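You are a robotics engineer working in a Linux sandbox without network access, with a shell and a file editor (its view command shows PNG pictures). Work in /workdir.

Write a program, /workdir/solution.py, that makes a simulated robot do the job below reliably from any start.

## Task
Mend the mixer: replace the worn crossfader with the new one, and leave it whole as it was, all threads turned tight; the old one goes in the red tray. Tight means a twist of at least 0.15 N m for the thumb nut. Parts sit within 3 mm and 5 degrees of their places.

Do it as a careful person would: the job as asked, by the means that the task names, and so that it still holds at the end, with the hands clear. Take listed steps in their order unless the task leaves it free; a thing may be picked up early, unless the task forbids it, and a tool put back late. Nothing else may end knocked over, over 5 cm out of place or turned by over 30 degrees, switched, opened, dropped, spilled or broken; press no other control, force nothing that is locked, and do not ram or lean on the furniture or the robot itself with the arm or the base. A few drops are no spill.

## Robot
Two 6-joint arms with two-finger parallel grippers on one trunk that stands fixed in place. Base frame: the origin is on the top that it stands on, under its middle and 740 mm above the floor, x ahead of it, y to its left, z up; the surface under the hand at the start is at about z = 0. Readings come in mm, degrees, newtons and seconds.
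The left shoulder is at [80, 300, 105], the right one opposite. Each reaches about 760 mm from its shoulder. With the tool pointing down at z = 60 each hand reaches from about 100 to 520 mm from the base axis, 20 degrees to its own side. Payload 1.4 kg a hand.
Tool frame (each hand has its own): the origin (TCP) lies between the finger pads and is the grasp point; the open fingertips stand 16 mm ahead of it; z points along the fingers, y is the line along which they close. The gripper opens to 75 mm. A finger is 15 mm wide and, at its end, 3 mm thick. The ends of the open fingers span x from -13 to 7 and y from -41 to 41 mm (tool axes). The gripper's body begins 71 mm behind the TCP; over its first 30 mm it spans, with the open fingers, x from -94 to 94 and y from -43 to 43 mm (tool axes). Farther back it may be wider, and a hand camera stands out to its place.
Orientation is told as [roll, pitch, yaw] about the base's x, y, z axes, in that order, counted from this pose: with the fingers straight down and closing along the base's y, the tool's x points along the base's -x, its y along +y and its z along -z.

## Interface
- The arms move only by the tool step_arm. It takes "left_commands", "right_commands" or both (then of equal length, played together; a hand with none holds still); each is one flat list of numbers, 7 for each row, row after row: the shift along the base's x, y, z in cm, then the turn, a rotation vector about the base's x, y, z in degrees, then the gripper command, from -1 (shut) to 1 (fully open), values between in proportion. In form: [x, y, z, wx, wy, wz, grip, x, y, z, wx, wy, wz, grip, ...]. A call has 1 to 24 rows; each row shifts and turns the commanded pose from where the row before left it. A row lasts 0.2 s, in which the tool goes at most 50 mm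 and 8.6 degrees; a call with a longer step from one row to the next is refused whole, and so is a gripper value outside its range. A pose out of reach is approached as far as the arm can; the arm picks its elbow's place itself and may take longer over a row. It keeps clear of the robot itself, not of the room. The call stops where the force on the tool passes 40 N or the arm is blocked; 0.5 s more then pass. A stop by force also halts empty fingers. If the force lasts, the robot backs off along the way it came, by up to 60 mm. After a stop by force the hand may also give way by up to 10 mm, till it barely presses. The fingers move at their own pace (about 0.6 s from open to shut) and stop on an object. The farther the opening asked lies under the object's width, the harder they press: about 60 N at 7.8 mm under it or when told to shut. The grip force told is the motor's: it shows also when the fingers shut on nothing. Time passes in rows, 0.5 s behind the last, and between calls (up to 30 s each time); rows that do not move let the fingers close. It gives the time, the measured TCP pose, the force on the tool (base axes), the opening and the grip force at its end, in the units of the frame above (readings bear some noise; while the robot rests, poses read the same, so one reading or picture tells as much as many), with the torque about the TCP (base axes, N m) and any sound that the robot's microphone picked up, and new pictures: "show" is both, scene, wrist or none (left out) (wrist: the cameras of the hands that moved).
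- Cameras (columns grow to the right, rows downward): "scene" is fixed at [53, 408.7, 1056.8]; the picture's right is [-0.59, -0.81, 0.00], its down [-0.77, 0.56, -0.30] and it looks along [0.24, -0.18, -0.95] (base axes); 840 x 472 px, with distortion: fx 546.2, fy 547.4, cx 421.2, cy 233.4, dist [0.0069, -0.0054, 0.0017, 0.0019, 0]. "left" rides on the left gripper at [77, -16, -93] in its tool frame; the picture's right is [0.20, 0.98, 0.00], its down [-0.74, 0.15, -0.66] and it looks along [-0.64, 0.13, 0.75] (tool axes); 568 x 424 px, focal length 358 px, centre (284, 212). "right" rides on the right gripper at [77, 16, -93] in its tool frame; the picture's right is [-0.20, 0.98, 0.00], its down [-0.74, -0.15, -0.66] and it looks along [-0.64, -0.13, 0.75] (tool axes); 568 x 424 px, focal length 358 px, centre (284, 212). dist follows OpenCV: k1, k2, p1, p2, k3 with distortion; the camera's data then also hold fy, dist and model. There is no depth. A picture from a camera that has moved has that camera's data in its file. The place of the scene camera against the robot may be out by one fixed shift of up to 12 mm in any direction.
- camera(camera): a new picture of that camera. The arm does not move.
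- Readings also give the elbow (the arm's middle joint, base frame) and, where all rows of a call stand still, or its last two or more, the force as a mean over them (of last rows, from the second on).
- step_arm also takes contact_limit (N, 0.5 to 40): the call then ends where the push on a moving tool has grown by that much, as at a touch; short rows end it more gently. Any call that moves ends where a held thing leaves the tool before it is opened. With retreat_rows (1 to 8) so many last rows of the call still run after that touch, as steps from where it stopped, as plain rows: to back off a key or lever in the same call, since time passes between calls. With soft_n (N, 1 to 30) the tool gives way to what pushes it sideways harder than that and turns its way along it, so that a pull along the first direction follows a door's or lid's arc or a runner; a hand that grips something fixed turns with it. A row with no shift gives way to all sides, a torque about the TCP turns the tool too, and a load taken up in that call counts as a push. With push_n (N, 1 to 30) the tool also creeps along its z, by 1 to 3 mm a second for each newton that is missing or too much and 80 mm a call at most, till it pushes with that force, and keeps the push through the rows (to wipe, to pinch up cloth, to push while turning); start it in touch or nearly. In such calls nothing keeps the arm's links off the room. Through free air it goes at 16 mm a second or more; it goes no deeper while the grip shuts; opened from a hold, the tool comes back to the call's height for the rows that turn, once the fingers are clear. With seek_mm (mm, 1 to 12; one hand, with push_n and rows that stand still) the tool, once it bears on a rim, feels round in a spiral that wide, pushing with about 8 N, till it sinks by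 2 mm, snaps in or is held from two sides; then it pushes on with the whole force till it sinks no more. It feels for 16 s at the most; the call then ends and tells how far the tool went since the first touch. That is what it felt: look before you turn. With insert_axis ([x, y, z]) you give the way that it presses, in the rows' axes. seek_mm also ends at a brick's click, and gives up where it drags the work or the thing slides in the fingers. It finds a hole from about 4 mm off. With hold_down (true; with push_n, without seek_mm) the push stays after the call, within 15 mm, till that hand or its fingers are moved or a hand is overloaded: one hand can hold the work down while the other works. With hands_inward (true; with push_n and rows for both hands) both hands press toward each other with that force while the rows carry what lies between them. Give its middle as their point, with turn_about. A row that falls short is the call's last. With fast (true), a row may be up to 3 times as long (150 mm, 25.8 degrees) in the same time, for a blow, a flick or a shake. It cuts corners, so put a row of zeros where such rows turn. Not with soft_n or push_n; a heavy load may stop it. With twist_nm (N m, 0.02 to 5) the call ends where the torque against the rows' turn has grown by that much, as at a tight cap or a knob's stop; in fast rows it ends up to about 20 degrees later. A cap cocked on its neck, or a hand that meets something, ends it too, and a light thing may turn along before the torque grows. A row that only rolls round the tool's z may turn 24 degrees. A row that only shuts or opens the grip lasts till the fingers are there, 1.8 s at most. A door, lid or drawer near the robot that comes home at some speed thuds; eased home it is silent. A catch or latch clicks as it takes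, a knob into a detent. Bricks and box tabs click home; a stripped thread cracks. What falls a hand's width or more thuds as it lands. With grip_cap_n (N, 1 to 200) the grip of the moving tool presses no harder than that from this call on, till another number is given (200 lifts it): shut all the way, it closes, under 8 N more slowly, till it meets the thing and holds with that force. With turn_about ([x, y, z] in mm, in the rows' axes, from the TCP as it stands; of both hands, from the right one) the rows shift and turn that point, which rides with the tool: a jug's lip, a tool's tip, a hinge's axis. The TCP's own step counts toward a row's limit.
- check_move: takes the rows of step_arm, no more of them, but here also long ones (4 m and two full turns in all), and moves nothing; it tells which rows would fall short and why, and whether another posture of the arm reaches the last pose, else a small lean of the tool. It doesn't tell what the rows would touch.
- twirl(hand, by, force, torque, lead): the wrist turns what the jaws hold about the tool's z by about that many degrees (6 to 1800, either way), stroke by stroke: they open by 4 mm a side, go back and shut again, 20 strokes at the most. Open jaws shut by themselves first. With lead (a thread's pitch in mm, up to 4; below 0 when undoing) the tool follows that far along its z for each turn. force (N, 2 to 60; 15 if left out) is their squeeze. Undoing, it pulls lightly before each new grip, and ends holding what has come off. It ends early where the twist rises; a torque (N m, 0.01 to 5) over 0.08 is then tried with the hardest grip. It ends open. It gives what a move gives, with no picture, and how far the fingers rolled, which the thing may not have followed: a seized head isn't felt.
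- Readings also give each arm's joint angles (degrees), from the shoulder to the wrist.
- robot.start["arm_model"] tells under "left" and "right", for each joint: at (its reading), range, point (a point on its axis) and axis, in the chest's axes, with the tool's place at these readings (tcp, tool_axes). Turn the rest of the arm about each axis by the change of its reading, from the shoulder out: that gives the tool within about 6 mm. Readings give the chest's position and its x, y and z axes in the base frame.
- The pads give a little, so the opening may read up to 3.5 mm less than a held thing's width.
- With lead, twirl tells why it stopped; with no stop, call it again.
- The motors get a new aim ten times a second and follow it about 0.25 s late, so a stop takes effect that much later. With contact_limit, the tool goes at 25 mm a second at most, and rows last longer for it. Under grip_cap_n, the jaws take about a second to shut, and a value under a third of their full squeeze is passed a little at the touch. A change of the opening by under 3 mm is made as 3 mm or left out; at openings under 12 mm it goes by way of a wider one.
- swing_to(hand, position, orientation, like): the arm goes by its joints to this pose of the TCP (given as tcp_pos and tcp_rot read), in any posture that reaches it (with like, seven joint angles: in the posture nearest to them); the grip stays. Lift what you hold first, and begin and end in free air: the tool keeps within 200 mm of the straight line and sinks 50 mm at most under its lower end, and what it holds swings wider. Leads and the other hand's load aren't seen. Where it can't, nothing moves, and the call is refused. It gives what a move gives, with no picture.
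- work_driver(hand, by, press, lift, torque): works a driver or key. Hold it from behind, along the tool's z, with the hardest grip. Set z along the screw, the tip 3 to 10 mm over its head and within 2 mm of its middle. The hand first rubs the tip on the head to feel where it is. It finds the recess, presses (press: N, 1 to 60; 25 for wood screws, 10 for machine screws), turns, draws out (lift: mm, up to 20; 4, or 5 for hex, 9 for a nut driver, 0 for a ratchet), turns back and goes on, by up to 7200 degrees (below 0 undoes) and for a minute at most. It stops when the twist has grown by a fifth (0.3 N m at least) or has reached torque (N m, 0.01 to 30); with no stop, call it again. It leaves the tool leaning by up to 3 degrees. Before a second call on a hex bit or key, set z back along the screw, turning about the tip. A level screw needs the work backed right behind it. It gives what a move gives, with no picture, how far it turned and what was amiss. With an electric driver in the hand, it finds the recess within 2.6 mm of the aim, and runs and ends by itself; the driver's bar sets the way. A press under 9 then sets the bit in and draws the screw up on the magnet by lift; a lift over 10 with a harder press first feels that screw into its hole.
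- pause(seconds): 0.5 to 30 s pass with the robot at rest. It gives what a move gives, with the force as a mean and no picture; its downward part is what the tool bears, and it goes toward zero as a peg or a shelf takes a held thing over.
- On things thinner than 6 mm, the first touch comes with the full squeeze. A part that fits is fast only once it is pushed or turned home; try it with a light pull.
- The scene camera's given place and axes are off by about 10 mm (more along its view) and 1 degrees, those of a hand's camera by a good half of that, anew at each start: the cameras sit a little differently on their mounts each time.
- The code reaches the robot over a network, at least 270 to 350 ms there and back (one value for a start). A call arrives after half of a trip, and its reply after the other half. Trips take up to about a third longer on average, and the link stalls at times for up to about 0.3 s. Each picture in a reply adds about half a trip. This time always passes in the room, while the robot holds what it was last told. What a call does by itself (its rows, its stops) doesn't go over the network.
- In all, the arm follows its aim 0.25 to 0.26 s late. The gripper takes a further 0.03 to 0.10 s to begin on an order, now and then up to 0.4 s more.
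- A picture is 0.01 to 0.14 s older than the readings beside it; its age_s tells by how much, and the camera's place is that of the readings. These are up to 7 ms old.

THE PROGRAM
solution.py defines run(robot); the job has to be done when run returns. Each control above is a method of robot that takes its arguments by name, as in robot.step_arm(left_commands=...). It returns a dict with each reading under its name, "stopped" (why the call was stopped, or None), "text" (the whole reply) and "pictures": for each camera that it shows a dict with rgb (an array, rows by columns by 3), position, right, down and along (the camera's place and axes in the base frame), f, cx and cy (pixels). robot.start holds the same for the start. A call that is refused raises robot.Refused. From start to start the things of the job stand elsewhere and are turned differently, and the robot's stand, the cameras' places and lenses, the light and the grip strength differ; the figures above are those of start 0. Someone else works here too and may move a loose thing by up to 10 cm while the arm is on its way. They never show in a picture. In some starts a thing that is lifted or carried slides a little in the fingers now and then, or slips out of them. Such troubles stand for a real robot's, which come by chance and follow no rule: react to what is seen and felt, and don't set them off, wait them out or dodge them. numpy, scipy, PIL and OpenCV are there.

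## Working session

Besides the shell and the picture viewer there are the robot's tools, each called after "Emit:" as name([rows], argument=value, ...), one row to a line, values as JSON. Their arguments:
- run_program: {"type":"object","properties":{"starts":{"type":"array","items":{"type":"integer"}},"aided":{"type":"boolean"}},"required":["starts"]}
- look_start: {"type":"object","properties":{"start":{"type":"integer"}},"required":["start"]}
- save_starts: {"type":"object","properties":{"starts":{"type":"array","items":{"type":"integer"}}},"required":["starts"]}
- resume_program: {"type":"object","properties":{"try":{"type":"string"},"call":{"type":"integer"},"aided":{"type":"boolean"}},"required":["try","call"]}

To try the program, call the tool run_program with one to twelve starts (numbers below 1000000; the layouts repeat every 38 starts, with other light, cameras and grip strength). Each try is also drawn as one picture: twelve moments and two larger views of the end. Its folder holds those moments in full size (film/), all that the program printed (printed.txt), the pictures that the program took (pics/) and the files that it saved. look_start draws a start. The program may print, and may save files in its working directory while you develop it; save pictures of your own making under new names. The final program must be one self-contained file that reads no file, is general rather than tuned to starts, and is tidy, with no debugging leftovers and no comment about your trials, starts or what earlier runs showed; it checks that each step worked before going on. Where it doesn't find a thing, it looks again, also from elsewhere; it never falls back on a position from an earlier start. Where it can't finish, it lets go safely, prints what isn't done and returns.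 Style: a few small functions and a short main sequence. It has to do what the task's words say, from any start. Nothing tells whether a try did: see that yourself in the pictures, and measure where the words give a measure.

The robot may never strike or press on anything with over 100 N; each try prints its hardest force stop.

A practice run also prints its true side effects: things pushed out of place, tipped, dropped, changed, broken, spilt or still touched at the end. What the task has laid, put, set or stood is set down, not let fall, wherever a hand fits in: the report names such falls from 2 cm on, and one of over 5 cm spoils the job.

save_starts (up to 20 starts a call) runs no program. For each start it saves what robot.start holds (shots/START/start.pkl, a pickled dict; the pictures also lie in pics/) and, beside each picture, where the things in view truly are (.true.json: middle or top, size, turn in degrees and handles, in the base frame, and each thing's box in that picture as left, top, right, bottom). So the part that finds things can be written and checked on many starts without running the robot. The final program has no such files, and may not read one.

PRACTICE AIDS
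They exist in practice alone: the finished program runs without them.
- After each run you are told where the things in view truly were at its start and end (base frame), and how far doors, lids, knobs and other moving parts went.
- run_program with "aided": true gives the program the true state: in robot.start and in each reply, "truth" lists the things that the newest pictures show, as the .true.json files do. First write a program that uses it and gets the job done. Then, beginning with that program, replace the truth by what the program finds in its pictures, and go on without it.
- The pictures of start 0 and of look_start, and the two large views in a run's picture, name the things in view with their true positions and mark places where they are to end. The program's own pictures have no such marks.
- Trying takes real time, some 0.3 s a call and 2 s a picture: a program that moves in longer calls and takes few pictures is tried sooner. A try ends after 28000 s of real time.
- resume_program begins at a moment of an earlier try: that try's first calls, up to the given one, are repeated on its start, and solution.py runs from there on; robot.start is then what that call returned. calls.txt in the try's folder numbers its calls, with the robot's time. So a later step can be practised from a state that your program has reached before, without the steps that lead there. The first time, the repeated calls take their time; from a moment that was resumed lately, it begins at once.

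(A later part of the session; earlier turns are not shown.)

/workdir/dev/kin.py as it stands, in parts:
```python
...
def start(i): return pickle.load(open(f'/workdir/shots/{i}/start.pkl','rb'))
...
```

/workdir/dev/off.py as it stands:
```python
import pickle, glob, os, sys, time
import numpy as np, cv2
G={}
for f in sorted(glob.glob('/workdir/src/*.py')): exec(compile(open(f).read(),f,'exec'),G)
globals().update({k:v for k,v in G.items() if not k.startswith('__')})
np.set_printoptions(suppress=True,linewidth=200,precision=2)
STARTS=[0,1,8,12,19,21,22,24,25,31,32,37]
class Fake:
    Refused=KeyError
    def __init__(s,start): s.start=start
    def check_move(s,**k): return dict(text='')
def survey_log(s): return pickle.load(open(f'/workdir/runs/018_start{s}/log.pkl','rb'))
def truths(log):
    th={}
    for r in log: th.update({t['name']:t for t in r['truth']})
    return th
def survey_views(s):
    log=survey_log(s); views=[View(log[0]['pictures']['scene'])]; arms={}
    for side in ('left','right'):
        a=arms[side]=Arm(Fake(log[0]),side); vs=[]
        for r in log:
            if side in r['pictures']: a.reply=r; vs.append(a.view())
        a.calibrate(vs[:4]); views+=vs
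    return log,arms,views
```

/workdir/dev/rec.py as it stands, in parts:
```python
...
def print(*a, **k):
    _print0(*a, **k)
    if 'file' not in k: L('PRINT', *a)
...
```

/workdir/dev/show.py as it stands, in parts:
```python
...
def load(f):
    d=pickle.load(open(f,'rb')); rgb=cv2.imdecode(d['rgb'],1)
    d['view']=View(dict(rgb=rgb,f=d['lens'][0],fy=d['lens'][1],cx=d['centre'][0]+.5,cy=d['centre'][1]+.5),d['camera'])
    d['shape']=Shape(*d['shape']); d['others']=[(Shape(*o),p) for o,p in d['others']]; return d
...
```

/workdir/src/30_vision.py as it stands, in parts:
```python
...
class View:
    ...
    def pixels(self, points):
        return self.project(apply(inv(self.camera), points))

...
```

```bash
cd /workdir && cat src/70_job.py src/80_main.py; cat dev/rec.py
```

```text
# ---------------------------------------------------------------- the steps of the job

THREAD, LEAD = 6.2, STROKE / 360


def way_to_stand(hand, helper, fader):
    """The hand and the site for the next move that gets the crossfader to stand in the working hand's reach."""
    standing = hand.before(fader, hand.spots(fader, pose(z=1.4, roll=-8)), hand.seats(fader))
    lying = hand.before(fader, hand.spots(fader, LYING), standing)
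    ways = (hand, standing), (hand, lying), (helper, standing), (helper, lying), (helper, helper.spots(fader, LYING))
    holders = [worker for worker in (hand, helper) if worker.held]
    best = (-np.inf, hand, standing)
    for rank, (worker, site) in enumerate(ways):
        choice = best[0] < 15 - 3 * rank and holders in ([], [worker]) and worker.choose(fader, site)
        if choice:
            ease = 15 if holders else min(worker.ease(fader, choice[0]), 15)
            best = max(best, (ease - 3 * rank, worker, site), key=lambda way: way[0])
    return best[1:]


def stand_up(hand, fader, helper):
    """Stands the crossfader up by its lever, after moving it to where the hand has room for that."""
    for _ in range(8):
        if fader in hand.bench.things and fader.place[2, 2] > 0.9 and hand.choose(fader, hand.seats(fader)):
            return helper.rest()
        worker, site = way_to_stand(hand, helper, fader)
        (helper if worker is hand else hand).rest()
        try:
            worker.pick_up(fader, site)
            worker.set_down(site)
        except Trouble as trouble:
            print(f"Moving the {fader.name}: {trouble}.")
            worker.recover()
    raise Trouble(f"the {fader.name} does not stand")


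def pull_off(hand, part, site=None):
    """Pulls a cap or the crossfader out of its seat and sets it down."""
    site = site or hand.spots(part)
    if part in hand.mixer.parts:
        grip = hand.approach(part, site)
        hand.close_in(part, grip.pose)
        hand.shut(part, grip)
        start = hand.arm.tool[2, 3]
        if not (hand.push(8, 88, lambda lag: hand.arm.tool[2, 3] > start + 12) and hand.grips_it()):
            raise Trouble(f"the {part.name} does not come off")
        hand.hold(part)
    if part is hand.held:
        hand.set_down(site)


def stroke(start, end, lead=0):
    """The steps of the screw motion from one pose to another, with a rise along the thread added."""
    share = expm(logm(end @ inv(start)).real / 18)
    path = [pose(z=lead * k / 18) @ np.linalg.matrix_power(share, k) @ start for k in range(19)]
    return steps_along(path)


def stroke_ends(hand, nut, grip):
    """Finds the aims for the clockwise and the other end of a stroke, and leaves the hand at the first."""
    arm, far = hand.arm, pose(yaw=-STROKE) @ grip.pose
    hand.close_in(nut, grip.pose)
    near = arm.aim
    arm.run(stroke(near, stepped(hand.place_of(nut) @ far, arm.droop)))
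    hand.close_in(nut, far, (0, 0, 0))
    return arm.aim, near


def unscrew(hand, nut):
    arm, site = hand.arm, hand.spots(nut)
    if nut in hand.mixer.parts:
        grip = hand.approach(nut, site)
        start, end = stroke_ends(hand, nut, grip)
        hand.grip, hand.as_taken = grip, inv(grip.pose)
        for count in range(1, 37):
            arm.opening, lead = 0, min(LEAD, THREAD - nut.raised)
            arm.run([STILL] + stroke(start, end, lead), grip_cap_n=200)
            nut.raised += lead
            if not hand.grips_it():
                raise Trouble(f"the fingers lost the {nut.name}")
            if lead < LEAD and count % 2:
                if arm.rise(14) > 8:
                    break
                arm.rise(-14)
            arm.opening = grip.width + PLAY
            arm.run([STILL] + stroke(end, start))
        else:
            raise Trouble(f"the {nut.name} does not come off")
        hand.hold(nut)
    if nut is hand.held:
        hand.set_down(site)


def lift_off(hand, plate):
    site = hand.spots(plate)
    if plate in hand.mixer.parts:
        hand.pick_up(plate, site)
    if plate is hand.held:
        hand.set_down(site)


def align(hand, seat, heights):
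    """Holds a part right over a seat; at the greater heights it hangs aside, to show what is under it."""
    part = hand.held
    for height in heights:
        aside = -hand.grip.pose[:2, 3] * np.clip(height - part.entry, 0, 20) / 55
        goal = hand.mixer.place @ seat @ pose(*aside, height) @ inv(hand.in_hand)
        hand.arm.follow([goal], look=True, settle=True, pace=12)
        hand.track(part)
        hand.inspect()
        miss = apply(inv(hand.mixer.place @ seat) @ hand.place_of(part), part.points) - part.points - (0, 0, part.entry)
        if np.abs(miss[:, :2]).max() < 0.6 and np.abs(miss[:, 2]).max() < 2:
            return


def sinks(hand, seat, depth):
    """Lets the held part down, circling where it would first catch; tells whether it went in."""
    arm, part = hand.arm, hand.held
    spiral = [pose(yaw=45 * k) @ pose(3.5 * np.sin(np.pi * k / 20)) @ pose(yaw=-45 * k) for k in range(21)]
    arm.rise(-8, pace=2)
    arm.run(steps_along(spiral))
    arm.rise(4 - depth - part.sag, pace=3)
    left = apply(inv(hand.mixer.place @ seat) @ hand.place_of(part), part.points)[:, 2] - part.points[:, 2]
    if left.mean() < part.entry - depth + 5 and np.ptp(left) < 10:
        return True
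    arm.rise(4 + depth + part.sag)
    return False


def lower_into_seat(hand, part, depth):
    """Takes a part and lets it down onto its seat, trying a little aside where it catches."""
    site = hand.seats(part)
    hand.pick_up(part, site)
    seat = hand.carry(site)
    align(hand, seat, [part.entry + 20, part.entry + 10])
    ahead = heading(inv(hand.mixer.place @ seat) @ hand.arm.tool)
    for aside, turn in [(0, 0)] + [(aside, turn) for aside in (1.6, 3) for turn in (0, 180, 60, 240, 120, 300)]:
        align(hand, seat @ pose(*apply(pose(yaw=ahead + turn), (aside, 0, 0))), [part.entry] * 4)
        if sinks(hand, seat, depth):
            return
    raise Trouble(f"the {part.name} does not go onto its seat")


def press_on(hand, part):
    lower_into_seat(hand, part, part.entry - 1)
    hand.arm.sounds = ""
    if not hand.push(-5, 80, lambda lag: "snap" in hand.arm.sounds):
        raise Trouble(f"the {part.name} does not click home")
    hand.arm.relax()
    hand.let_go(seated=True)


def lay_on(hand, plate):
    lower_into_seat(hand, plate, plate.entry)
    hand.let_go(seated=True)


def tighten(arm, centre, idle):
    """Turns the gripped nut on in small steps; tells whether the twist rose well over 0.15 N m."""
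    credit = 0
    for _ in range(12):
        step = step_between(arm.tool, pose(*centre, yaw=-3) @ pose(*-centre) @ arm.tool)
        arm.run([step, STILL, STILL])
        credit += max(arm.read("torque")[2] - idle - 0.15, 0)
        if credit > 0.25:
            arm.run([-step])
            return True
    return False


def run_down(hand, nut, grip, idle):
    """Turns a nut on with a light grip for a few strokes; tells whether it met resistance."""
    arm, (end, start) = hand.arm, stroke_ends(hand, nut, grip)
    for _ in range(7):
        arm.run([STILL] + stroke(end, start))
        arm.opening, lead = 0, min(LEAD, nut.raised)
        ran = arm.play([STILL] + stroke(start, end, -lead) + [STILL] * 2, grip_cap_n=25, twist_nm=0.2)
        if not ran or arm.read("torque")[2] > np.median(idle) + 0.15:
            return True
        idle.append(arm.read("torque")[2])
        arm.opening, nut.raised = grip.width + PLAY, nut.raised - lead
    return False


def screw_on(hand, nut):
    idle = [0.05]
    if nut not in hand.mixer.parts:
        lower_into_seat(hand, nut, nut.entry - THREAD)
        nut.raised = THREAD
        hand.let_go(seated=True)
    grip = hand.approach(nut, hand.seats(nut))
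    for _ in range(8):
        if run_down(hand, nut, grip, idle):
            hand.shut(nut, grip)
            if tighten(hand.arm, hand.place_of(nut)[:3, 3], np.median(idle)):
                nut.raised = 0
                return hand.let_go()
        hand.arm.set_opening(grip.width + PLAY)
    raise Trouble(f"the {nut.name} does not get tight")


# ---------------------------------------------------------------- the job

def discover(robot, arms, views, thing):
    """Finds a thing in the views so far, or else in more of them."""
    for swings in ((), (60, 20, 0), (100, -20, 0)):
        if swings:
            views += [view for arm in arms for view in arm.scan(swings)] + [scene_view(robot)]
        thing.place = find(views, thing)
        if thing.place is not None:
            return thing
    raise Trouble(f"the {thing.name} is not to be seen")


def scene_view(robot):
    return View(robot.camera(camera="scene")["pictures"]["scene"])


def survey(robot):
    """Looks round with all cameras; gives the hand that is to work, the tray and the new crossfader."""
    arms, views = [Arm(robot, "left"), Arm(robot, "right")], [View(robot.start["pictures"]["scene"])]
    for arm in arms:
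        own = [arm.view(), *arm.scan((0, 80, 40))]
        arm.calibrate(own)
        views += own
    views.append(scene_view(robot))
    mixer = discover(robot, arms, views, Mixer())
    plate = apply(mixer.place, (0, -90, 0))
    arm, idle = sorted(arms, key=lambda arm: arm.bearing(plate)[1])
    views += idle.scan([0]) + arm.scan((120, 155, -114, -76, -38))
    views.append(scene_view(robot))
    tray = discover(robot, arms, views, red_tray())
    fader = discover(robot, arms, views, crossfader("new crossfader", BLUE, BLUE))
    things = [mixer, tray, fader]
    hand, helper = (Hand(a, Bench(views, things, robot_parts(a, b)), mixer) for a, b in ((arm, idle), (idle, arm)))
    swing, radius = arm.bearing(plate)
    hand.travel(arm.lookout(swing, np.clip(radius - 90, 120, 290)))
    hand.locate(mixer)
    return hand, helper, tray, fader


def scrap(hand, fader, tray):
    places = [pose(x, 0, 4, yaw=yaw) for x in (-15, 0, 15) for yaw in range(0, 360, 15)]
    places = np.array(places)
    pull_off(hand, fader, Site(places, 10 * np.abs(places[:, 0, 0]) - 0.3 * np.abs(places[:, 0, 3]), tray))


def steps_of_job(helper, tray, new_fader):
    mixer = helper.mixer
    return [(stand_up, new_fader, helper),
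            *((pull_off, part) for part in mixer.caps),
            *((unscrew, part) for part in mixer.nuts),
            (lift_off, mixer.plate),
            (scrap, mixer.fader, tray),
            (press_on, new_fader),
            (lay_on, mixer.plate),
            *((screw_on, part) for part in mixer.nuts),
            *((press_on, part) for part in mixer.caps)]


def attempt(hand, step, part, *more):
    for tries_left in (3, 2, 1, 0):
        try:
            return step(hand, part, *more)
        except Trouble as trouble:
            if not tries_left:
                raise
            print(f"{step.__name__} {part.name}: {trouble}; trying again")
            hand.recover()


def withdraw(hand):
    if hand.held and hand.grips_it():
        hand.set_down(hand.spots(hand.held))
    hand.let_go()
    hand.rest()


def run(robot):
    hand, helper, tray, new_fader = survey(robot)
    try:
        for step in steps_of_job(helper, tray, new_fader):
            attempt(hand, *step)
        print("The mixer is mended.")
    except Trouble as trouble:
        print(f"Not done: {trouble}.")
    withdraw(hand)


# ---- practice recorder (not part of the final program)
import pickle as _pickle, json as _json, os as _os, time as _time, traceback as _tb
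np.set_printoptions(suppress=True, linewidth=200, precision=1)
_LOG = open('log.txt', 'w'); _S = dict(call=0, pic=0, truth={}, views=[], t=0)
def L(*a):
    print(f"[{_S['call']}|{_S['t']:.0f}]", *a, file=_LOG); _LOG.flush()
class _Proxy:
    def __init__(s, r): s._r = r; s.start = r.start; s.Refused = r.Refused
    def __getattr__(s, n):
        f = getattr(s._r, n)
        def g(**k):
            _S['call'] += 1
            try: r = f(**k)
            except s._r.Refused as e: L('REFUSED', n, e); raise
            _S['t'] = r.get('time', _S['t'])
            for t in r.get('truth') or []: _S['truth'][t['name']] = t
            _S['now'] = r.get('truth') or _S.get('now')
            if n == 'step_arm':
                side = 'left' if 'left_commands' in k else 'right'; rows = np.reshape(k[side + '_commands'], (-1, 7))
                o = {a: b for a, b in k.items() if 'commands' not in a and a != 'show'}
                L('   .', side[0], len(rows), 'd', rows[:, :3].sum(0) * 10, rows[:, 3:6].sum(0), '->', np.array(r[side + '_tcp_pos']), np.array(r[side + '_tcp_rot']),
                  'gap', r[side + '_finger_gap'], 'F', np.array(r[side + '_ft_force']), 'Tz', r[side + '_torque'][2], o or '', 'PIC' if r['pictures'] else '', ('HEARD ' + str(r['heard'])) if r.get('heard') else '', ('STOP ' + str(r['stopped'])) if r['stopped'] else '', [(a, b) for a, b in r.items() if 'reach' in a] or '')
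                if 'seek_mm' in k: L('   text', [l for l in r['text'].split('\n') if not l.startswith(('left_', 'right_', 'chest', 'time'))])
            if n == 'check_move' and 'every' not in r['text']: L('   check', r['text'][:150])
            return r
        return g
def _wrap(cls, name, fmt):
    f = getattr(cls, name)
    def g(s, *a, **k):
        r = f(s, *a, **k)
        try: L(name, fmt(s, r, *a, **k))
        except Exception as e: L(name, 'logfail', repr(e))
        return r
    setattr(cls, name, g)
_fit0 = fit
def fit(view, shape, guess, spread, others=(), search=0, faint=30):
    r = _fit0(view, shape, guess, spread, others, search, faint); _S['fit'] = (view, shape, guess, r, others, spread, search); return r
_merit0 = merit
def merit(*a):
    r = _S['merit'] = _merit0(*a); return r
def _snap(tag):
    view, shape, guess, (place, q), others, spread, search = _S['fit']
    _os.makedirs('fits', exist_ok=True)
    _pickle.dump(dict(rgb=cv2.imencode('.png', view.rgb.astype(np.uint8))[1], lens=view.lens, centre=view.centre, camera=view.camera, shape=(shape.faces, shape.lines), guess=guess, place=place, q=q, spread=spread, search=search,
                      others=[((o.faces, o.lines), p) for o, p in others], truth=_S.get('now')), open(f"fits/{_S['call']:04d}_{tag}.pkl", 'wb'))
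    return f"q={q:.2f} moved {step_between(guess, place)}"
_wrap(Hand, 'track', lambda s, r, thing, *a, **k: f"{thing.name} {r} {_snap('track')} merit={_S['merit']:.2f} miss {step_between(s.arm.tool, s.place_of(thing))[:3]}")
_wrap(Hand, 'inspect', lambda s, r: f"{s.held.name} {_snap('inspect')}")
_wrap(Hand, 'locate', lambda s, r, thing, *a, **k: f"{thing.name} at {thing.place[:3, 3]} up {thing.place[2, :3]} hd {heading(thing.place):.0f} truth {[(t['centre'], t['yaw']) for t in _S.get('now') or [] if 'centre' in t and norm(np.array(t['centre'][:2]) - thing.place[:2, 3]) < 40]}")
_wrap(Hand, 'plan', lambda s, r, thing, site: f"{thing.name} w{r[0].width} lean{r[0].lean} to {(site.frame @ r[1])[:3, 3]} roll {s.arm.posture(s.place_of(thing) @ r[0].pose)[5]:.0f}->{s.arm.posture(site.frame @ r[1] @ r[0].pose)[5]:.0f}")
_find0 = find
def find(views, thing, others=(), middle=(250, 0), radius=600):
    r = _find0(views, thing, others, middle, radius); _os.makedirs('finds', exist_ok=True); sh = lambda l: [((o.faces, o.lines), p) for o, p in l]
    _pickle.dump(dict(views=[dict(rgb=cv2.imencode('.png', v.rgb.astype(np.uint8))[1], lens=v.lens, centre=v.centre, camera=v.camera, hand=sh(v.hand)) for v in views], name=thing.name, parts=[p.name for p in getattr(thing, 'parts', [])],
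        others=sh(others), middle=middle, radius=radius, old=thing.place, result=r, truth=list(_S['truth'].values())), open(f"finds/{_S['call']:04d}_{thing.name.replace(' ', '-')}.pkl", 'wb'))
    L('find', thing.name, len(views), None if r is None else (r[:3, 3], round(heading(r))))
    return r
def _parts(mixer, tray, fader): return [mixer, tray, fader, mixer.fader, mixer.plate, *mixer.nuts, *mixer.caps]
def _dump(hand, helper, tray, fader, k):
    al = _parts(hand.mixer, tray, fader)
    _pickle.dump(dict(step=k, call=_S['call'], side=hand.arm.side, hands=[dict(mount=h.arm.mount, opening=h.arm.opening, mat=h.bench.mat.astype(np.float16), open=h.bench.open.astype(np.float16)) for h in (hand, helper)],
                      places=[t.place for t in al], raised=[t.raised for t in al], loose=[al.index(t) for t in hand.bench.things], parts=[al.index(t) for t in hand.mixer.parts]), open(f'ck{k:02d}.pkl', 'wb'))
def _load(robot, c):
    d = _pickle.load(open(f"/workdir/runs/{c['try']}/ck{c['step']:02d}.pkl", 'rb')); _S['call'] = d['call']
    now = robot.start; robot.start = _pickle.load(open('/workdir/shots/0/start.pkl', 'rb'))
    arms = [Arm(robot, s) for s in (d['side'], 'left' if d['side'] == 'right' else 'right')]
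    mixer, tray, fader = Mixer(), red_tray(), crossfader("new crossfader", BLUE, BLUE); al = _parts(mixer, tray, fader)
    for t, p, r in zip(al, d['places'], d['raised']): t.place, t.raised = p, r
    things = [al[i] for i in d['loose']]; mixer.parts = [al[i] for i in d['parts']]; hands = []
    for a, b, h in zip(arms, arms[::-1], d['hands']):
        a.reply, a.mount, a.opening = now, h['mount'], h['opening']; a.aim = a.tool
        bench = Bench.__new__(Bench); bench.things, bench.fixtures = things, robot_parts(a, b); xx, yy = np.meshgrid(*[np.arange(360) * 5] * 2); bench.cells = np.dstack([xx - 600, yy - 900, 0 * xx]); bench.mat, bench.open = h['mat'].astype(np.float32), h['open'].astype(np.float32)
        hands.append(Hand(a, bench, mixer))
    return hands[0], hands[1], tray, fader
_survey0, _steps0, _attempt0, _run0 = survey, steps_of_job, attempt, run
def _cfg(): return _json.load(open('/workdir/tmp/cfg.json'))
def survey(robot):
    _S['first'] = 0; _S['last'] = _cfg().get('last', 99)
    if robot.start['time'] > 0:
        c = min(_cfg()['resume'], key=lambda c: norm(np.array(c['tcp']) - robot.start[c['side'] + '_tcp_pos']))
        _S['first'] = c['step']; r = _load(robot, c)
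    else: r = _survey0(robot)
    _S['state'] = r; L('SURVEY', r[0].arm.side, [(t.name, t.place[:2, 3], round(heading(t.place))) for t in r[0].bench.things])
    return r
def steps_of_job(*a):
    for k, st in enumerate(_steps0(*a)):
        if _S['first'] <= k <= _S['last']:
            _dump(*_S['state'], k); arm = _S['state'][0].arm
            L('STEP', k, st[0].__name__, st[1].name, _json.dumps(dict(side=arm.side, tcp=list(arm.read('tcp_pos'))))); yield st
_print0 = print
def print(*a, **k):
    _print0(*a, **k)
    if 'file' not in k: L('PRINT', *a)
def run(robot):
    try: _run0(_Proxy(robot))
    except Exception:
        L('CRASH', _tb.format_exc()); _print0(_tb.format_exc()[-700:])
    L('END cpu', round(_time.process_time()))
```

```bash
cd /workdir && cat dev/show.py dev/zoom.py dev/refind.py dev/ed.py tmp/q3.py tmp/q5.py; ls runs | tail -12; for t in 0 1 12; do grep -n "STEP" runs/028_start$t/log.txt | cut -c1-60 | tr '\n' ';'; echo; done
```

```text
"""show.py TRY scale cols calls... : overlays of recorded fits -> tmp/o.png"""
import sys; sys.path.insert(0,'/workdir/dev')
from off import *
def load(f):
    d=pickle.load(open(f,'rb')); rgb=cv2.imdecode(d['rgb'],1)
    d['view']=View(dict(rgb=rgb,f=d['lens'][0],fy=d['lens'][1],cx=d['centre'][0]+.5,cy=d['centre'][1]+.5),d['camera'])
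    d['shape']=Shape(*d['shape']); d['others']=[(Shape(*o),p) for o,p in d['others']]; return d
def draw(d,sc,places=None):
    v=d['view']; im=cv2.resize(np.clip(255*(v.rgb/255)**.75,0,255).astype(np.uint8),None,fx=sc,fy=sc,interpolation=cv2.INTER_CUBIC if sc>1 else cv2.INTER_AREA)
    for p,c in places or ((d['guess'],(0,120,255)),(d['place'],(255,255,0))):
        e=Edges(v,d['shape'],p,d['others'],30)
        for u in v.pixels(apply(p,e.points)): cv2.circle(im,tuple(((u+.5)*sc-.5).round().astype(int).tolist()),0 if sc<1.5 else 1,c,-1)
    return im
if __name__=='__main__':
    t,sc,cols=sys.argv[1],float(sys.argv[2]),int(sys.argv[3]); ims=[]
    for c in sys.argv[4:]:
        tt,c=c.split(':') if ':' in c else (t,c)
        n,_,tag=c.partition('_')
        for f in sorted(glob.glob(f'/workdir/runs/{tt}/fits/{int(n):04d}_{tag}*.pkl')):
            d=load(f); im=draw(d,sc); cv2.putText(im,f"{os.path.basename(f)[:-4]} q{d['q']:.2f}",(4,14),0,.5,(255,0,255),1); ims.append(im)
    ims+=[ims[0]*0]*(-len(ims)%cols)
    cv2.imwrite('/workdir/tmp/o.png',np.vstack([np.hstack(ims[i:i+cols]) for i in range(0,len(ims),cols)])[...,::-1])
"""zoom.py scale cols half TRY:call_tag ... : crops around the fitted thing's origin"""
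import sys; sys.path.insert(0,'/workdir/dev')
from show import *
sc,cols,half=float(sys.argv[1]),int(sys.argv[2]),int(sys.argv[3]); ims=[]
for c in sys.argv[4:]:
    tt,c=c.split(':'); n,_,tag=c.partition('_')
    for f in sorted(glob.glob(f'/workdir/runs/{tt}/fits/{int(n):04d}_{tag}*.pkl')):
        d=load(f); d['view'].rgb=255*(d['view'].rgb/255)**.7; im=draw(d,sc,[(d['place'],(255,255,0))]); u=np.clip(d['view'].pixels(d['place'][:3,3]),half,d['view'].size-half)*sc
        x,y,h=int(u[0]),int(u[1]),int(half*sc); im=im[y-h:y+h,x-h:x+h].copy(); cv2.putText(im,f"{os.path.basename(f)[:-4]} q{d['q']:.2f}",(4,14),0,.5,(255,0,255),1); ims.append(im)
ims+=[ims[0]*0]*(-len(ims)%cols)
cv2.imwrite('/workdir/tmp/o.png',np.vstack([np.hstack(ims[i:i+cols]) for i in range(0,len(ims),cols)])[...,::-1])
import sys; sys.path.insert(0,'/workdir/dev')
from off import *
def load_find(f):
    d=pickle.load(open(f,'rb')); sh=lambda l:[(Shape(*o),p) for o,p in l]
    d['views']=[View(dict(rgb=cv2.imdecode(v['rgb'],1),f=v['lens'][0],fy=v['lens'][1],cx=v['centre'][0]+.5,cy=v['centre'][1]+.5),v['camera'],sh(v['hand'])) for v in d['views']]
    m=Mixer(); al={t.name:t for t in [m,red_tray(),crossfader('new crossfader',BLUE,BLUE),*m.parts]}
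    if d['name']=='mixer': m.parts=[al[n] for n in d['parts']]
    d['thing']=al[d['name']]; d['others']=sh(d['others']); return d
def explain(d,top=8):
    th=d['thing']; shape=th.shape
    found=[(score,place,view) for view in d['views'] for score,place in sightings(view,th,d['others'],d['middle'],d['radius'])]
    for sc,place,view in sorted(found,key=lambda e:-e[0])[:top]:
        t=f"  v{d['views'].index(view)} s{sc:.2f} {place[:3,3]} {heading(place):.0f}"
        for search in (24,8):
            place,q=fit(view,shape,place,doubt(place,20,7,1.5,7),view.hand+d['others'],search); t+=f" -> {place[:3,3]} {heading(place):.0f} q{q:.2f}"
        print(t,f"m{merit(view,shape,place,d['others']):.2f}")
if __name__=='__main__':
    for f in sys.argv[1:]:
        d=load_find(f); print(f,'old',None if d['old'] is None else (d['old'][:3,3],round(heading(d['old'])))); explain(d)
    v=d['views'][-1]; cv2.imwrite('/workdir/tmp/o.png',np.hstack([v.rgb,np.array(TINTS)[v.tints.argmax(0)]]).astype(np.uint8)[...,::-1])
def sub(f,a,b):
    f='/workdir/'+f; s=open(f).read(); assert s.count(a)==1,(f,a,s.count(a)); open(f,'w').write(s.replace(a,b))
def between(f,a,b,new):
    f='/workdir/'+f; s=open(f).read(); i=s.index(a); j=s.index(b,i) if b else len(s); open(f,'w').write(s[:i]+new+s[j:])
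import sys,re,glob,numpy as np,collections,pickle
np.set_printoptions(suppress=True,precision=2,linewidth=200)
D=collections.defaultdict(list); idx=[]
for t in sys.argv[1:]:
    step=-1
    for l in open(f'/workdir/runs/{t}/log.txt'):
        if 'STEP' in l: step=int(l.split()[2])
        m=re.match(r'\[(\d+)\|\d+\] (track|inspect) (.*?) (True |False )?q=([\d.]+)(?:.*merit=([\d.]+))?',l)
        if m:
            c=int(m[1]); name=re.sub('left |right ','',m[3]); kind=m[2]
            if kind=='track':
                d=pickle.load(open(f'/workdir/runs/{t}/fits/{c:04d}_track.pkl','rb'))
                kind='mixer at' if len(d['shape'][0])>100 else 'loose'
            idx.append((t,c,kind,name,step)); D[kind,name].append((float(m[5]),float(m[6] or 1)))
for k,v in sorted(D.items()):
    v=np.array(v); print(k,len(v),'q',np.percentile(v[:,0],[0,10,50,90]),'merit',np.percentile(v[:,1],[0,10,50,90]))
pickle.dump(idx,open('/workdir/tmp/idx.pkl','wb'))
import sys; sys.path.insert(0,'/workdir/dev')
from show import *
from multiprocessing import Pool
idx=pickle.load(open('/workdir/tmp/idx.pkl','rb'))
def one(e):
    t,c,kind,name,step=e
    d=load(f"/workdir/runs/{t}/fits/{c:04d}_{'inspect' if kind=='inspect' else 'track'}.pkl")
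    p,q=fit(d['view'],Shape(d['shape'].faces),d['guess'],d['spread'],d['others'],max(d['search'],30*(kind=='inspect')),100 if kind=='inspect' else 30)
    return e,d['q'],q,to_twist(inv(d['place'])@p)
sel=[e for e in idx if (e[2]=='mixer at' or e[3]=='face plate') and not (e[0]=='028_start12' and e[1]>480) and not (e[0]=='028_start24' and e[1]>400) and not (e[0]=='028_start37' and e[1]>416) and e[0][:3]=='028']
print(len(sel))
cv2.setNumThreads(1)
with Pool(2) as P: R=P.map(one,sel)
import collections
D=collections.defaultdict(list)
for e,q0,q,tw in R:
    D[e[2],e[3]].append(np.r_[q0,q,tw])
    if norm(tw[:3])>1.6: print(e,'q %.2f -> %.2f'%(q0,q),tw.round(1))
for k,v in D.items():
    v=np.array(v); print(k,len(v),'q',np.percentile(v[:,1],[0,10,50]),'med',np.median(v[:,2:],0),'mad',np.median(abs(v[:,2:]),0))
027_start0
027_start1
027_start12
027_start24
027_start31
027_start37
028_start0
028_start1
028_start12
028_start24
028_start31
028_start37
23:[19|80] STEP 0 stand_up new crossfader {"side": "left", ";82:[73|230] STEP 1 pull_off left cap {"side": "left", "tcp":;119:[104|296] STEP 2 pull_off right cap {"side": "left", "tc;150:[132|353] STEP 3 pull_off red cap {"side": "left", "tcp";179:[158|402] STEP 4 unscrew left nut {"side": "left", "tcp";241:[215|618] STEP 5 unscrew right nut {"side": "left", "tcp;330:[293|901] STEP 6 lift_off face plate {"side": "left", "t;364:[322|965] STEP 7 scrap worn crossfader {"side": "left", ;393:[346|1010] STEP 8 press_on new crossfader {"side": "left;428:[370|1068] STEP 9 lay_on face plate {"side": "left", "tc;459:[391|1126] STEP 10 screw_on left nut {"side": "left", "t;608:[504|1510] STEP 11 screw_on right nut {"side": "left", ";722:[594|1848] STEP 12 press_on left cap {"side": "left", "t;774:[629|1928] STEP 13 press_on right cap {"side":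 "left", ";827:[665|2010] STEP 14 press_on red cap {"side": "left", "tc;
23:[19|80] STEP 0 stand_up new crossfader {"side": "left", ";92:[81|251] STEP 1 pull_off left cap {"side": "left", "tcp":;124:[109|314] STEP 2 pull_off right cap {"side": "left", "tc;154:[135|370] STEP 3 pull_off red cap {"side": "left", "tcp";181:[158|422] STEP 4 unscrew left nut {"side": "left", "tcp";246:[217|656] STEP 5 unscrew right nut {"side": "left", "tcp;312:[277|890] STEP 6 lift_off face plate {"side": "left", "t;342:[304|948] STEP 7 scrap worn crossfader {"side": "left", ;373:[329|997] STEP 8 press_on new crossfader {"side": "left";456:[385|1118] STEP 9 lay_on face plate {"side": "left", "tc;499:[413|1188] STEP 10 screw_on left nut {"side": "left", "t;
22:[18|76] STEP 0 stand_up new crossfader {"side": "left", ";85:[74|228] STEP 1 pull_off left cap {"side": "left", "tcp":;115:[100|279] STEP 2 pull_off right cap {"side": "left", "tc;146:[127|329] STEP 3 pull_off red cap {"side": "left", "tcp";174:[151|378] STEP 4 unscrew left nut {"side": "left", "tcp";242:[211|614] STEP 5 unscrew right nut {"side": "left", "tcp;353:[304|967] STEP 6 lift_off face plate {"side": "left", "t;385:[332|1023] STEP 7 scrap worn crossfader {"side": "left",;420:[359|1080] STEP 8 press_on new crossfader {"side": "left;468:[390|1158] STEP 9 lay_on face plate {"side": "left", "tc;525:[423|1252] STEP 10 screw_on left nut {"side": "left", "t;
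```

```bash
cd /workdir && cat > tmp/q6.py <<'EOF'
import sys; sys.path.insert(0,'/workdir/dev')
from show import *
idx=pickle.load(open('/workdir/tmp/idx.pkl','rb'))
sel=[e for e in idx if e[2]=='loose' and e[3]=='nut']
print(len(sel), sorted(set(e[0] for e in sel)))
ims=[]; seen={}
for t,c,kind,name,step in sel:
    seen[t,step]=seen.get((t,step),0)+1
    if seen[t,step]>2: continue
    d=load(f"/workdir/runs/{t}/fits/{c:04d}_track.pkl"); v=d['view']
    u=np.clip(v.pixels(d['place'][:3,3]+[0,0,8]),48,v.size-48).astype(int)
    im=cv2.resize(np.clip(255*(v.rgb[u[1]-48:u[1]+48,u[0]-48:u[0]+48]/255)**.6,0,255).astype(np.uint8),None,fx=2,fy=2,interpolation=cv2.INTER_CUBIC)
    cv2.putText(im,f"{t[9:]}:{c} q{d['q']:.2f}",(4,14),0,.5,(255,0,255),1); ims.append(im)
ims=ims[:24]; cols=6; ims+=[ims[0]*0]*(-len(ims)%cols)
cv2.imwrite('/workdir/tmp/o.png',np.vstack([np.hstack(ims[i:i+cols]) for i in range(0,len(ims),cols)])[...,::-1])
EOF
python3 tmp/q6.py
```

```text
52 ['025_start0', '028_start0', '028_start1', '028_start12', '028_start24', '028_start37']
```

View /workdir/tmp/o.png

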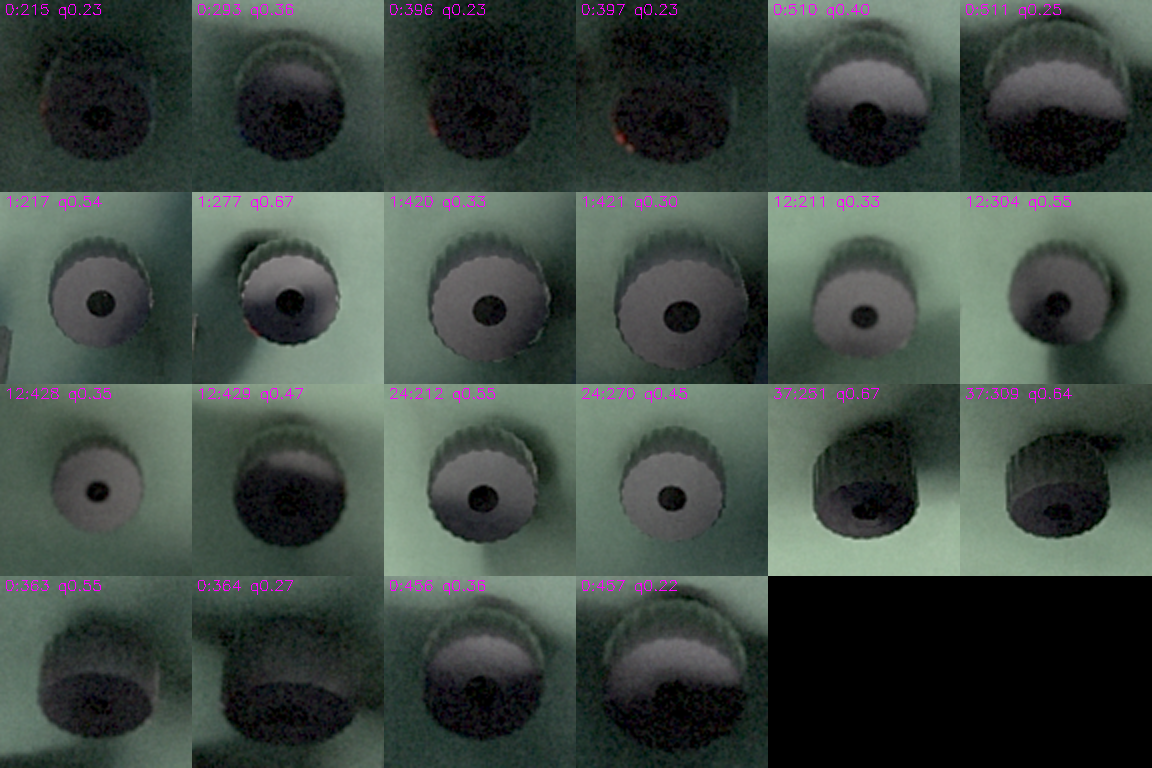

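```bash
cd /workdir && python3 tmp/q3.py 025_start0 028_start0 028_start1 028_start12 028_start24 028_start37 028_start31; sed -i "s/e\[3\]=='nut'/e[3]=='cap'/; s/>2: continue/>(1 if step<5 else 3): continue/" tmp/q6.py && python3 tmp/q6.py
```

```text
('inspect', 'cap') 52 q [0.   0.36 0.57 0.71] merit [1. 1. 1. 1.]
('inspect', 'face plate') 404 q [0.32 0.33 0.65 0.89] merit [1. 1. 1. 1.]
('inspect', 'new crossfader') 42 q [0.2  0.52 0.6  0.71] merit [1. 1. 1. 1.]
('inspect', 'nut') 40 q [0.25 0.45 0.71 0.94] merit [1. 1. 1. 1.]
('inspect', 'red cap') 31 q [0.21 0.53 0.68 0.83] merit [1. 1. 1. 1.]
('inspect', 'worn crossfader') 6 q [0.55 0.55 0.59 0.67] merit [1. 1. 1. 1.]
('loose', 'cap') 23 q [0.36 0.37 0.55 0.7 ] merit [0.56 0.74 0.84 0.91]
('loose', 'face plate') 24 q [0.4  0.55 0.82 0.9 ] merit [0.73 0.73 0.9  0.94]
('loose', 'new crossfader') 68 q [0.01 0.32 0.51 0.66] merit [0.   0.18 0.86 0.92]
('loose', 'nut') 52 q [0.16 0.22 0.3  0.55] merit [0.67 0.77 0.89 0.96]
('loose', 'red cap') 11 q [0.33 0.36 0.62 0.82] merit [0.76 0.77 0.84 0.95]
('loose', 'worn crossfader') 5 q [0.76 0.76 0.77 0.82] merit [0.59 0.67 0.8  0.83]
('mixer at', 'cap') 83 q [0.6  0.67 0.76 0.8 ] merit [0.89 0.91 0.96 0.97]
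('mixer at', 'face plate') 407 q [0.03 0.1  0.74 0.78] merit [0.08 0.41 0.86 0.88]
('mixer at', 'new crossfader') 33 q [0.55 0.57 0.61 0.66] merit [0.71 0.71 0.73 0.86]
('mixer at', 'nut') 376 q [0.18 0.53 0.6  0.72] merit [0.66 0.68 0.76 0.9 ]
('mixer at', 'red cap') 46 q [0.56 0.57 0.66 0.78] merit [0.87 0.88 0.93 0.95]
('mixer at', 'worn crossfader') 20 q [0.53 0.54 0.59 0.67] merit [0.69 0.72 0.74 0.84]
23 ['025_start0', '028_start0', '028_start1', '028_start12', '028_start24', '028_start37']
```

View /workdir/tmp/o.png

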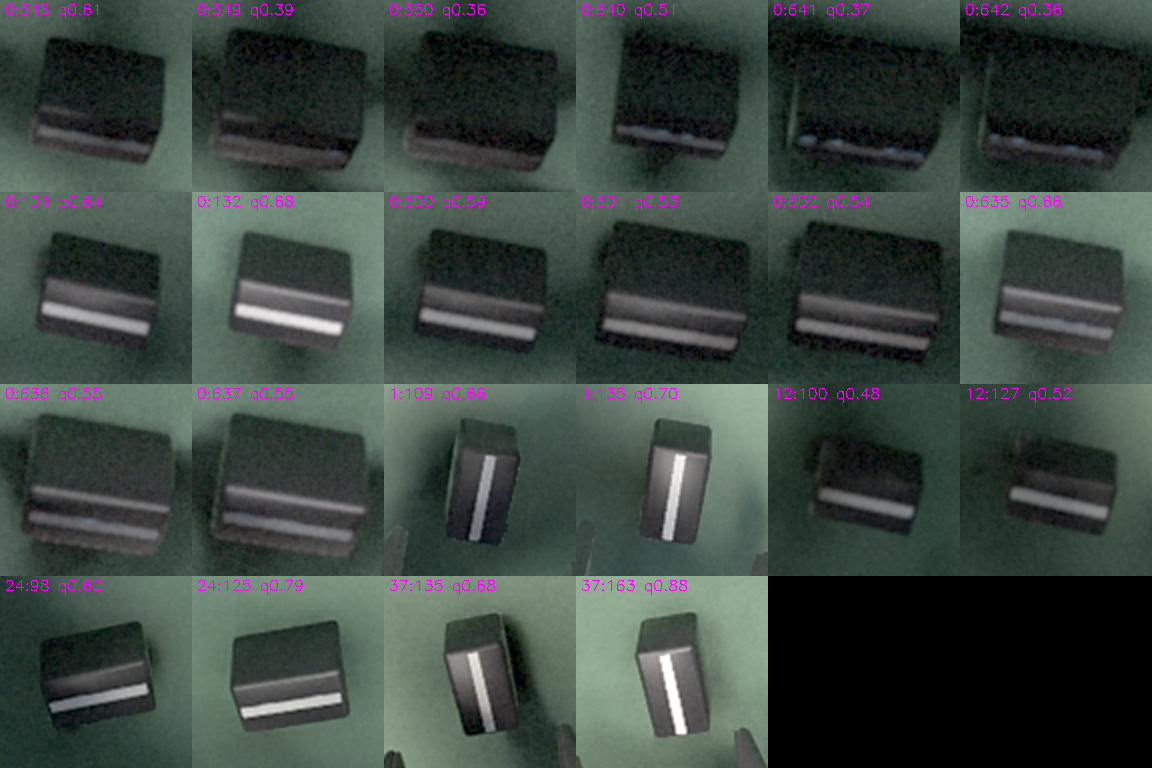

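```bash
cd /workdir && python3 - <<'EOF'
import pickle
s=pickle.load(open('shots/0/start.pkl','rb'))
for k in ('left','right'): print(k, s['arm_model'][k]['range'], s['arm_model'][k]['at'])
EOF
grep -h "out_of_reach\|reach'" runs/028_*/log.txt | cut -c1-260 | head -8; grep -h "PRINT" runs/028_*/log.txt | cut -d']' -f2 | sort | uniq -c | sort -rn | cut -c1-170; cat dev/off.py; cat tmp/p1.py | head -50
```

```text
left [[-148.0, 173.0], [-88.0, 118.0], [0.0, 0.0], [2.0, 175.0], [-88.0, 88.0], [2.0, 178.0], [-118.0, 118.0]] [0.39, 25.13, 0.01, 75.93, 79.82, 89.7, 0.38]
right [[-148.0, 173.0], [-88.0, 118.0], [0.0, 0.0], [2.0, 175.0], [-88.0, 88.0], [2.0, 178.0], [-118.0, 118.0]] [0.44, 25.99, 0.0, 73.61, 81.92, 89.71, 0.4]
     31  PRINT Moving the new crossfader: there is no way to move the new crossfader.
      6  PRINT lay_on face plate: the face plate does not go onto its seat; trying again
      3  PRINT stand_up new crossfader: the new crossfader does not stand; trying again
      3  PRINT screw_on left nut: the left nut does not get tight; trying again
      3  PRINT screw_on left nut: the fingers do not get around the left nut; trying again
      2  PRINT screw_on left nut: the left nut is not where it was; trying again
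      2  PRINT Not done: the face plate does not go onto its seat.
      1  PRINT unscrew right nut: the right nut is not where it was; trying again
      1  PRINT unscrew right nut: the fingers lost the right nut; trying again
      1  PRINT unscrew right nut: the fingers do not get around the right nut; trying again
      1  PRINT unscrew right nut: stopped in row 4 (left hand): the force on the tool passed its limit at 40 N (the readings are from after the stop); the commanded pose 
      1  PRINT press_on new crossfader: stopped in row 1 (left hand): the force on the tool passed its limit at 42 N (the readings are from after the stop); the commanded
      1  PRINT lay_on face plate: a pose is out of reach; trying again
      1  PRINT The mixer is mended.
      1  PRINT Not done: the new crossfader does not stand.
      1  PRINT Not done: the left nut does not get tight.
      1  PRINT Not done: the fingers do not get around the left nut.
      1  PRINT Moving the new crossfader: the new crossfader is not where it was.
import pickle, glob, os, sys, time
import numpy as np, cv2
G={}
for f in sorted(glob.glob('/workdir/src/*.py')): exec(compile(open(f).read(),f,'exec'),G)
globals().update({k:v for k,v in G.items() if not k.startswith('__')})
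np.set_printoptions(suppress=True,linewidth=200,precision=2)
STARTS=[0,1,8,12,19,21,22,24,25,31,32,37]
class Fake:
    Refused=KeyError
    def __init__(s,start): s.start=start
    def check_move(s,**k): return dict(text='')
def survey_log(s): return pickle.load(open(f'/workdir/runs/018_start{s}/log.pkl','rb'))
def truths(log):
    th={}
    for r in log: th.update({t['name']:t for t in r['truth']})
    return th
def survey_views(s):
    log=survey_log(s); views=[View(log[0]['pictures']['scene'])]; arms={}
    for side in ('left','right'):
        a=arms[side]=Arm(Fake(log[0]),side); vs=[]
        for r in log:
            if side in r['pictures']: a.reply=r; vs.append(a.view())
        a.calibrate(vs[:4]); views+=vs
    return log,arms,views
import sys; sys.path.insert(0,'/workdir/dev')
from off import *
def desc(h,T): 
    p=h.arm.posture(T); s,r=h.arm.bearing(T[:3,3]); return f'r{r:.0f} s{s:.0f} roll{p[5]:.0f} sl{h.arm.slack(T):.0f}'
for s in list(map(int,sys.argv[1:])) or STARTS:
    log,arms,views=survey_views(s); th=truths(log)
    mixer,tray,fader=things=[Mixer(),Thing('tray',(150,110,25),shape=tray_shape(),tint=RED),crossfader('new',BLUE,BLUE)]
    for t,n in zip(things,('scratch mixer','red tray','new crossfader')): t.place=pose(*th[n]['centre'][:2],yaw=th[n]['yaw'])
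    fader.place=fader.place@pose(yaw=180)@pose(0,-8)@LYING
    arm,idle=sorted(arms.values(),key=lambda a:a.bearing(apply(mixer.place,(0,-90,0)))[1])
    h,hp=(Hand(a,Bench(views,things,robot_parts(a,b)),mixer) for a,b in ((arm,idle),(idle,arm))); print('==',s,arm.side)
    def move(t,site,tag,h=h):
        t0=time.time(); c=h.choose(t,site)
        if c is None: print('  ',tag,t.name,'NONE',len(site.places)); return False
        g,p=c; print('  ',tag,t.name,'w',g.width,'lean',g.lean,'|',desc(h,h.place_of(t)@g.pose),'->',desc(h,site.frame@p@g.pose),(site.frame@p)[:2,3].round(),f'{time.time()-t0:.1f}s')
        (mixer.parts if t in mixer.parts else h.bench.things).remove(t)
        t.place=site.frame@p; (mixer.parts if site.host is mixer else h.bench.things).append(t); return True
    for _ in range(4):
        if fader.place[2,2]>.9: break
        try: w,site=way_to_stand(h,hp,fader)
        except Trouble as e: print('  ',e); break
        move(fader,site,'up '+w.arm.side,w); fader.place=levelled(fader)
    for p in mixer.caps+mixer.nuts+[mixer.plate]:
        try: move(p,h.spots(p),'park')
        except Trouble as e: print('  ',e)
    G['pull_off']=lambda h,p,site:move(p,site,'scrap'); scrap(h,mixer.fader,tray)
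    for p in [fader,mixer.plate]+mixer.nuts+mixer.caps:
        if p not in mixer.parts: move(p,h.seats(p),'fit')
```

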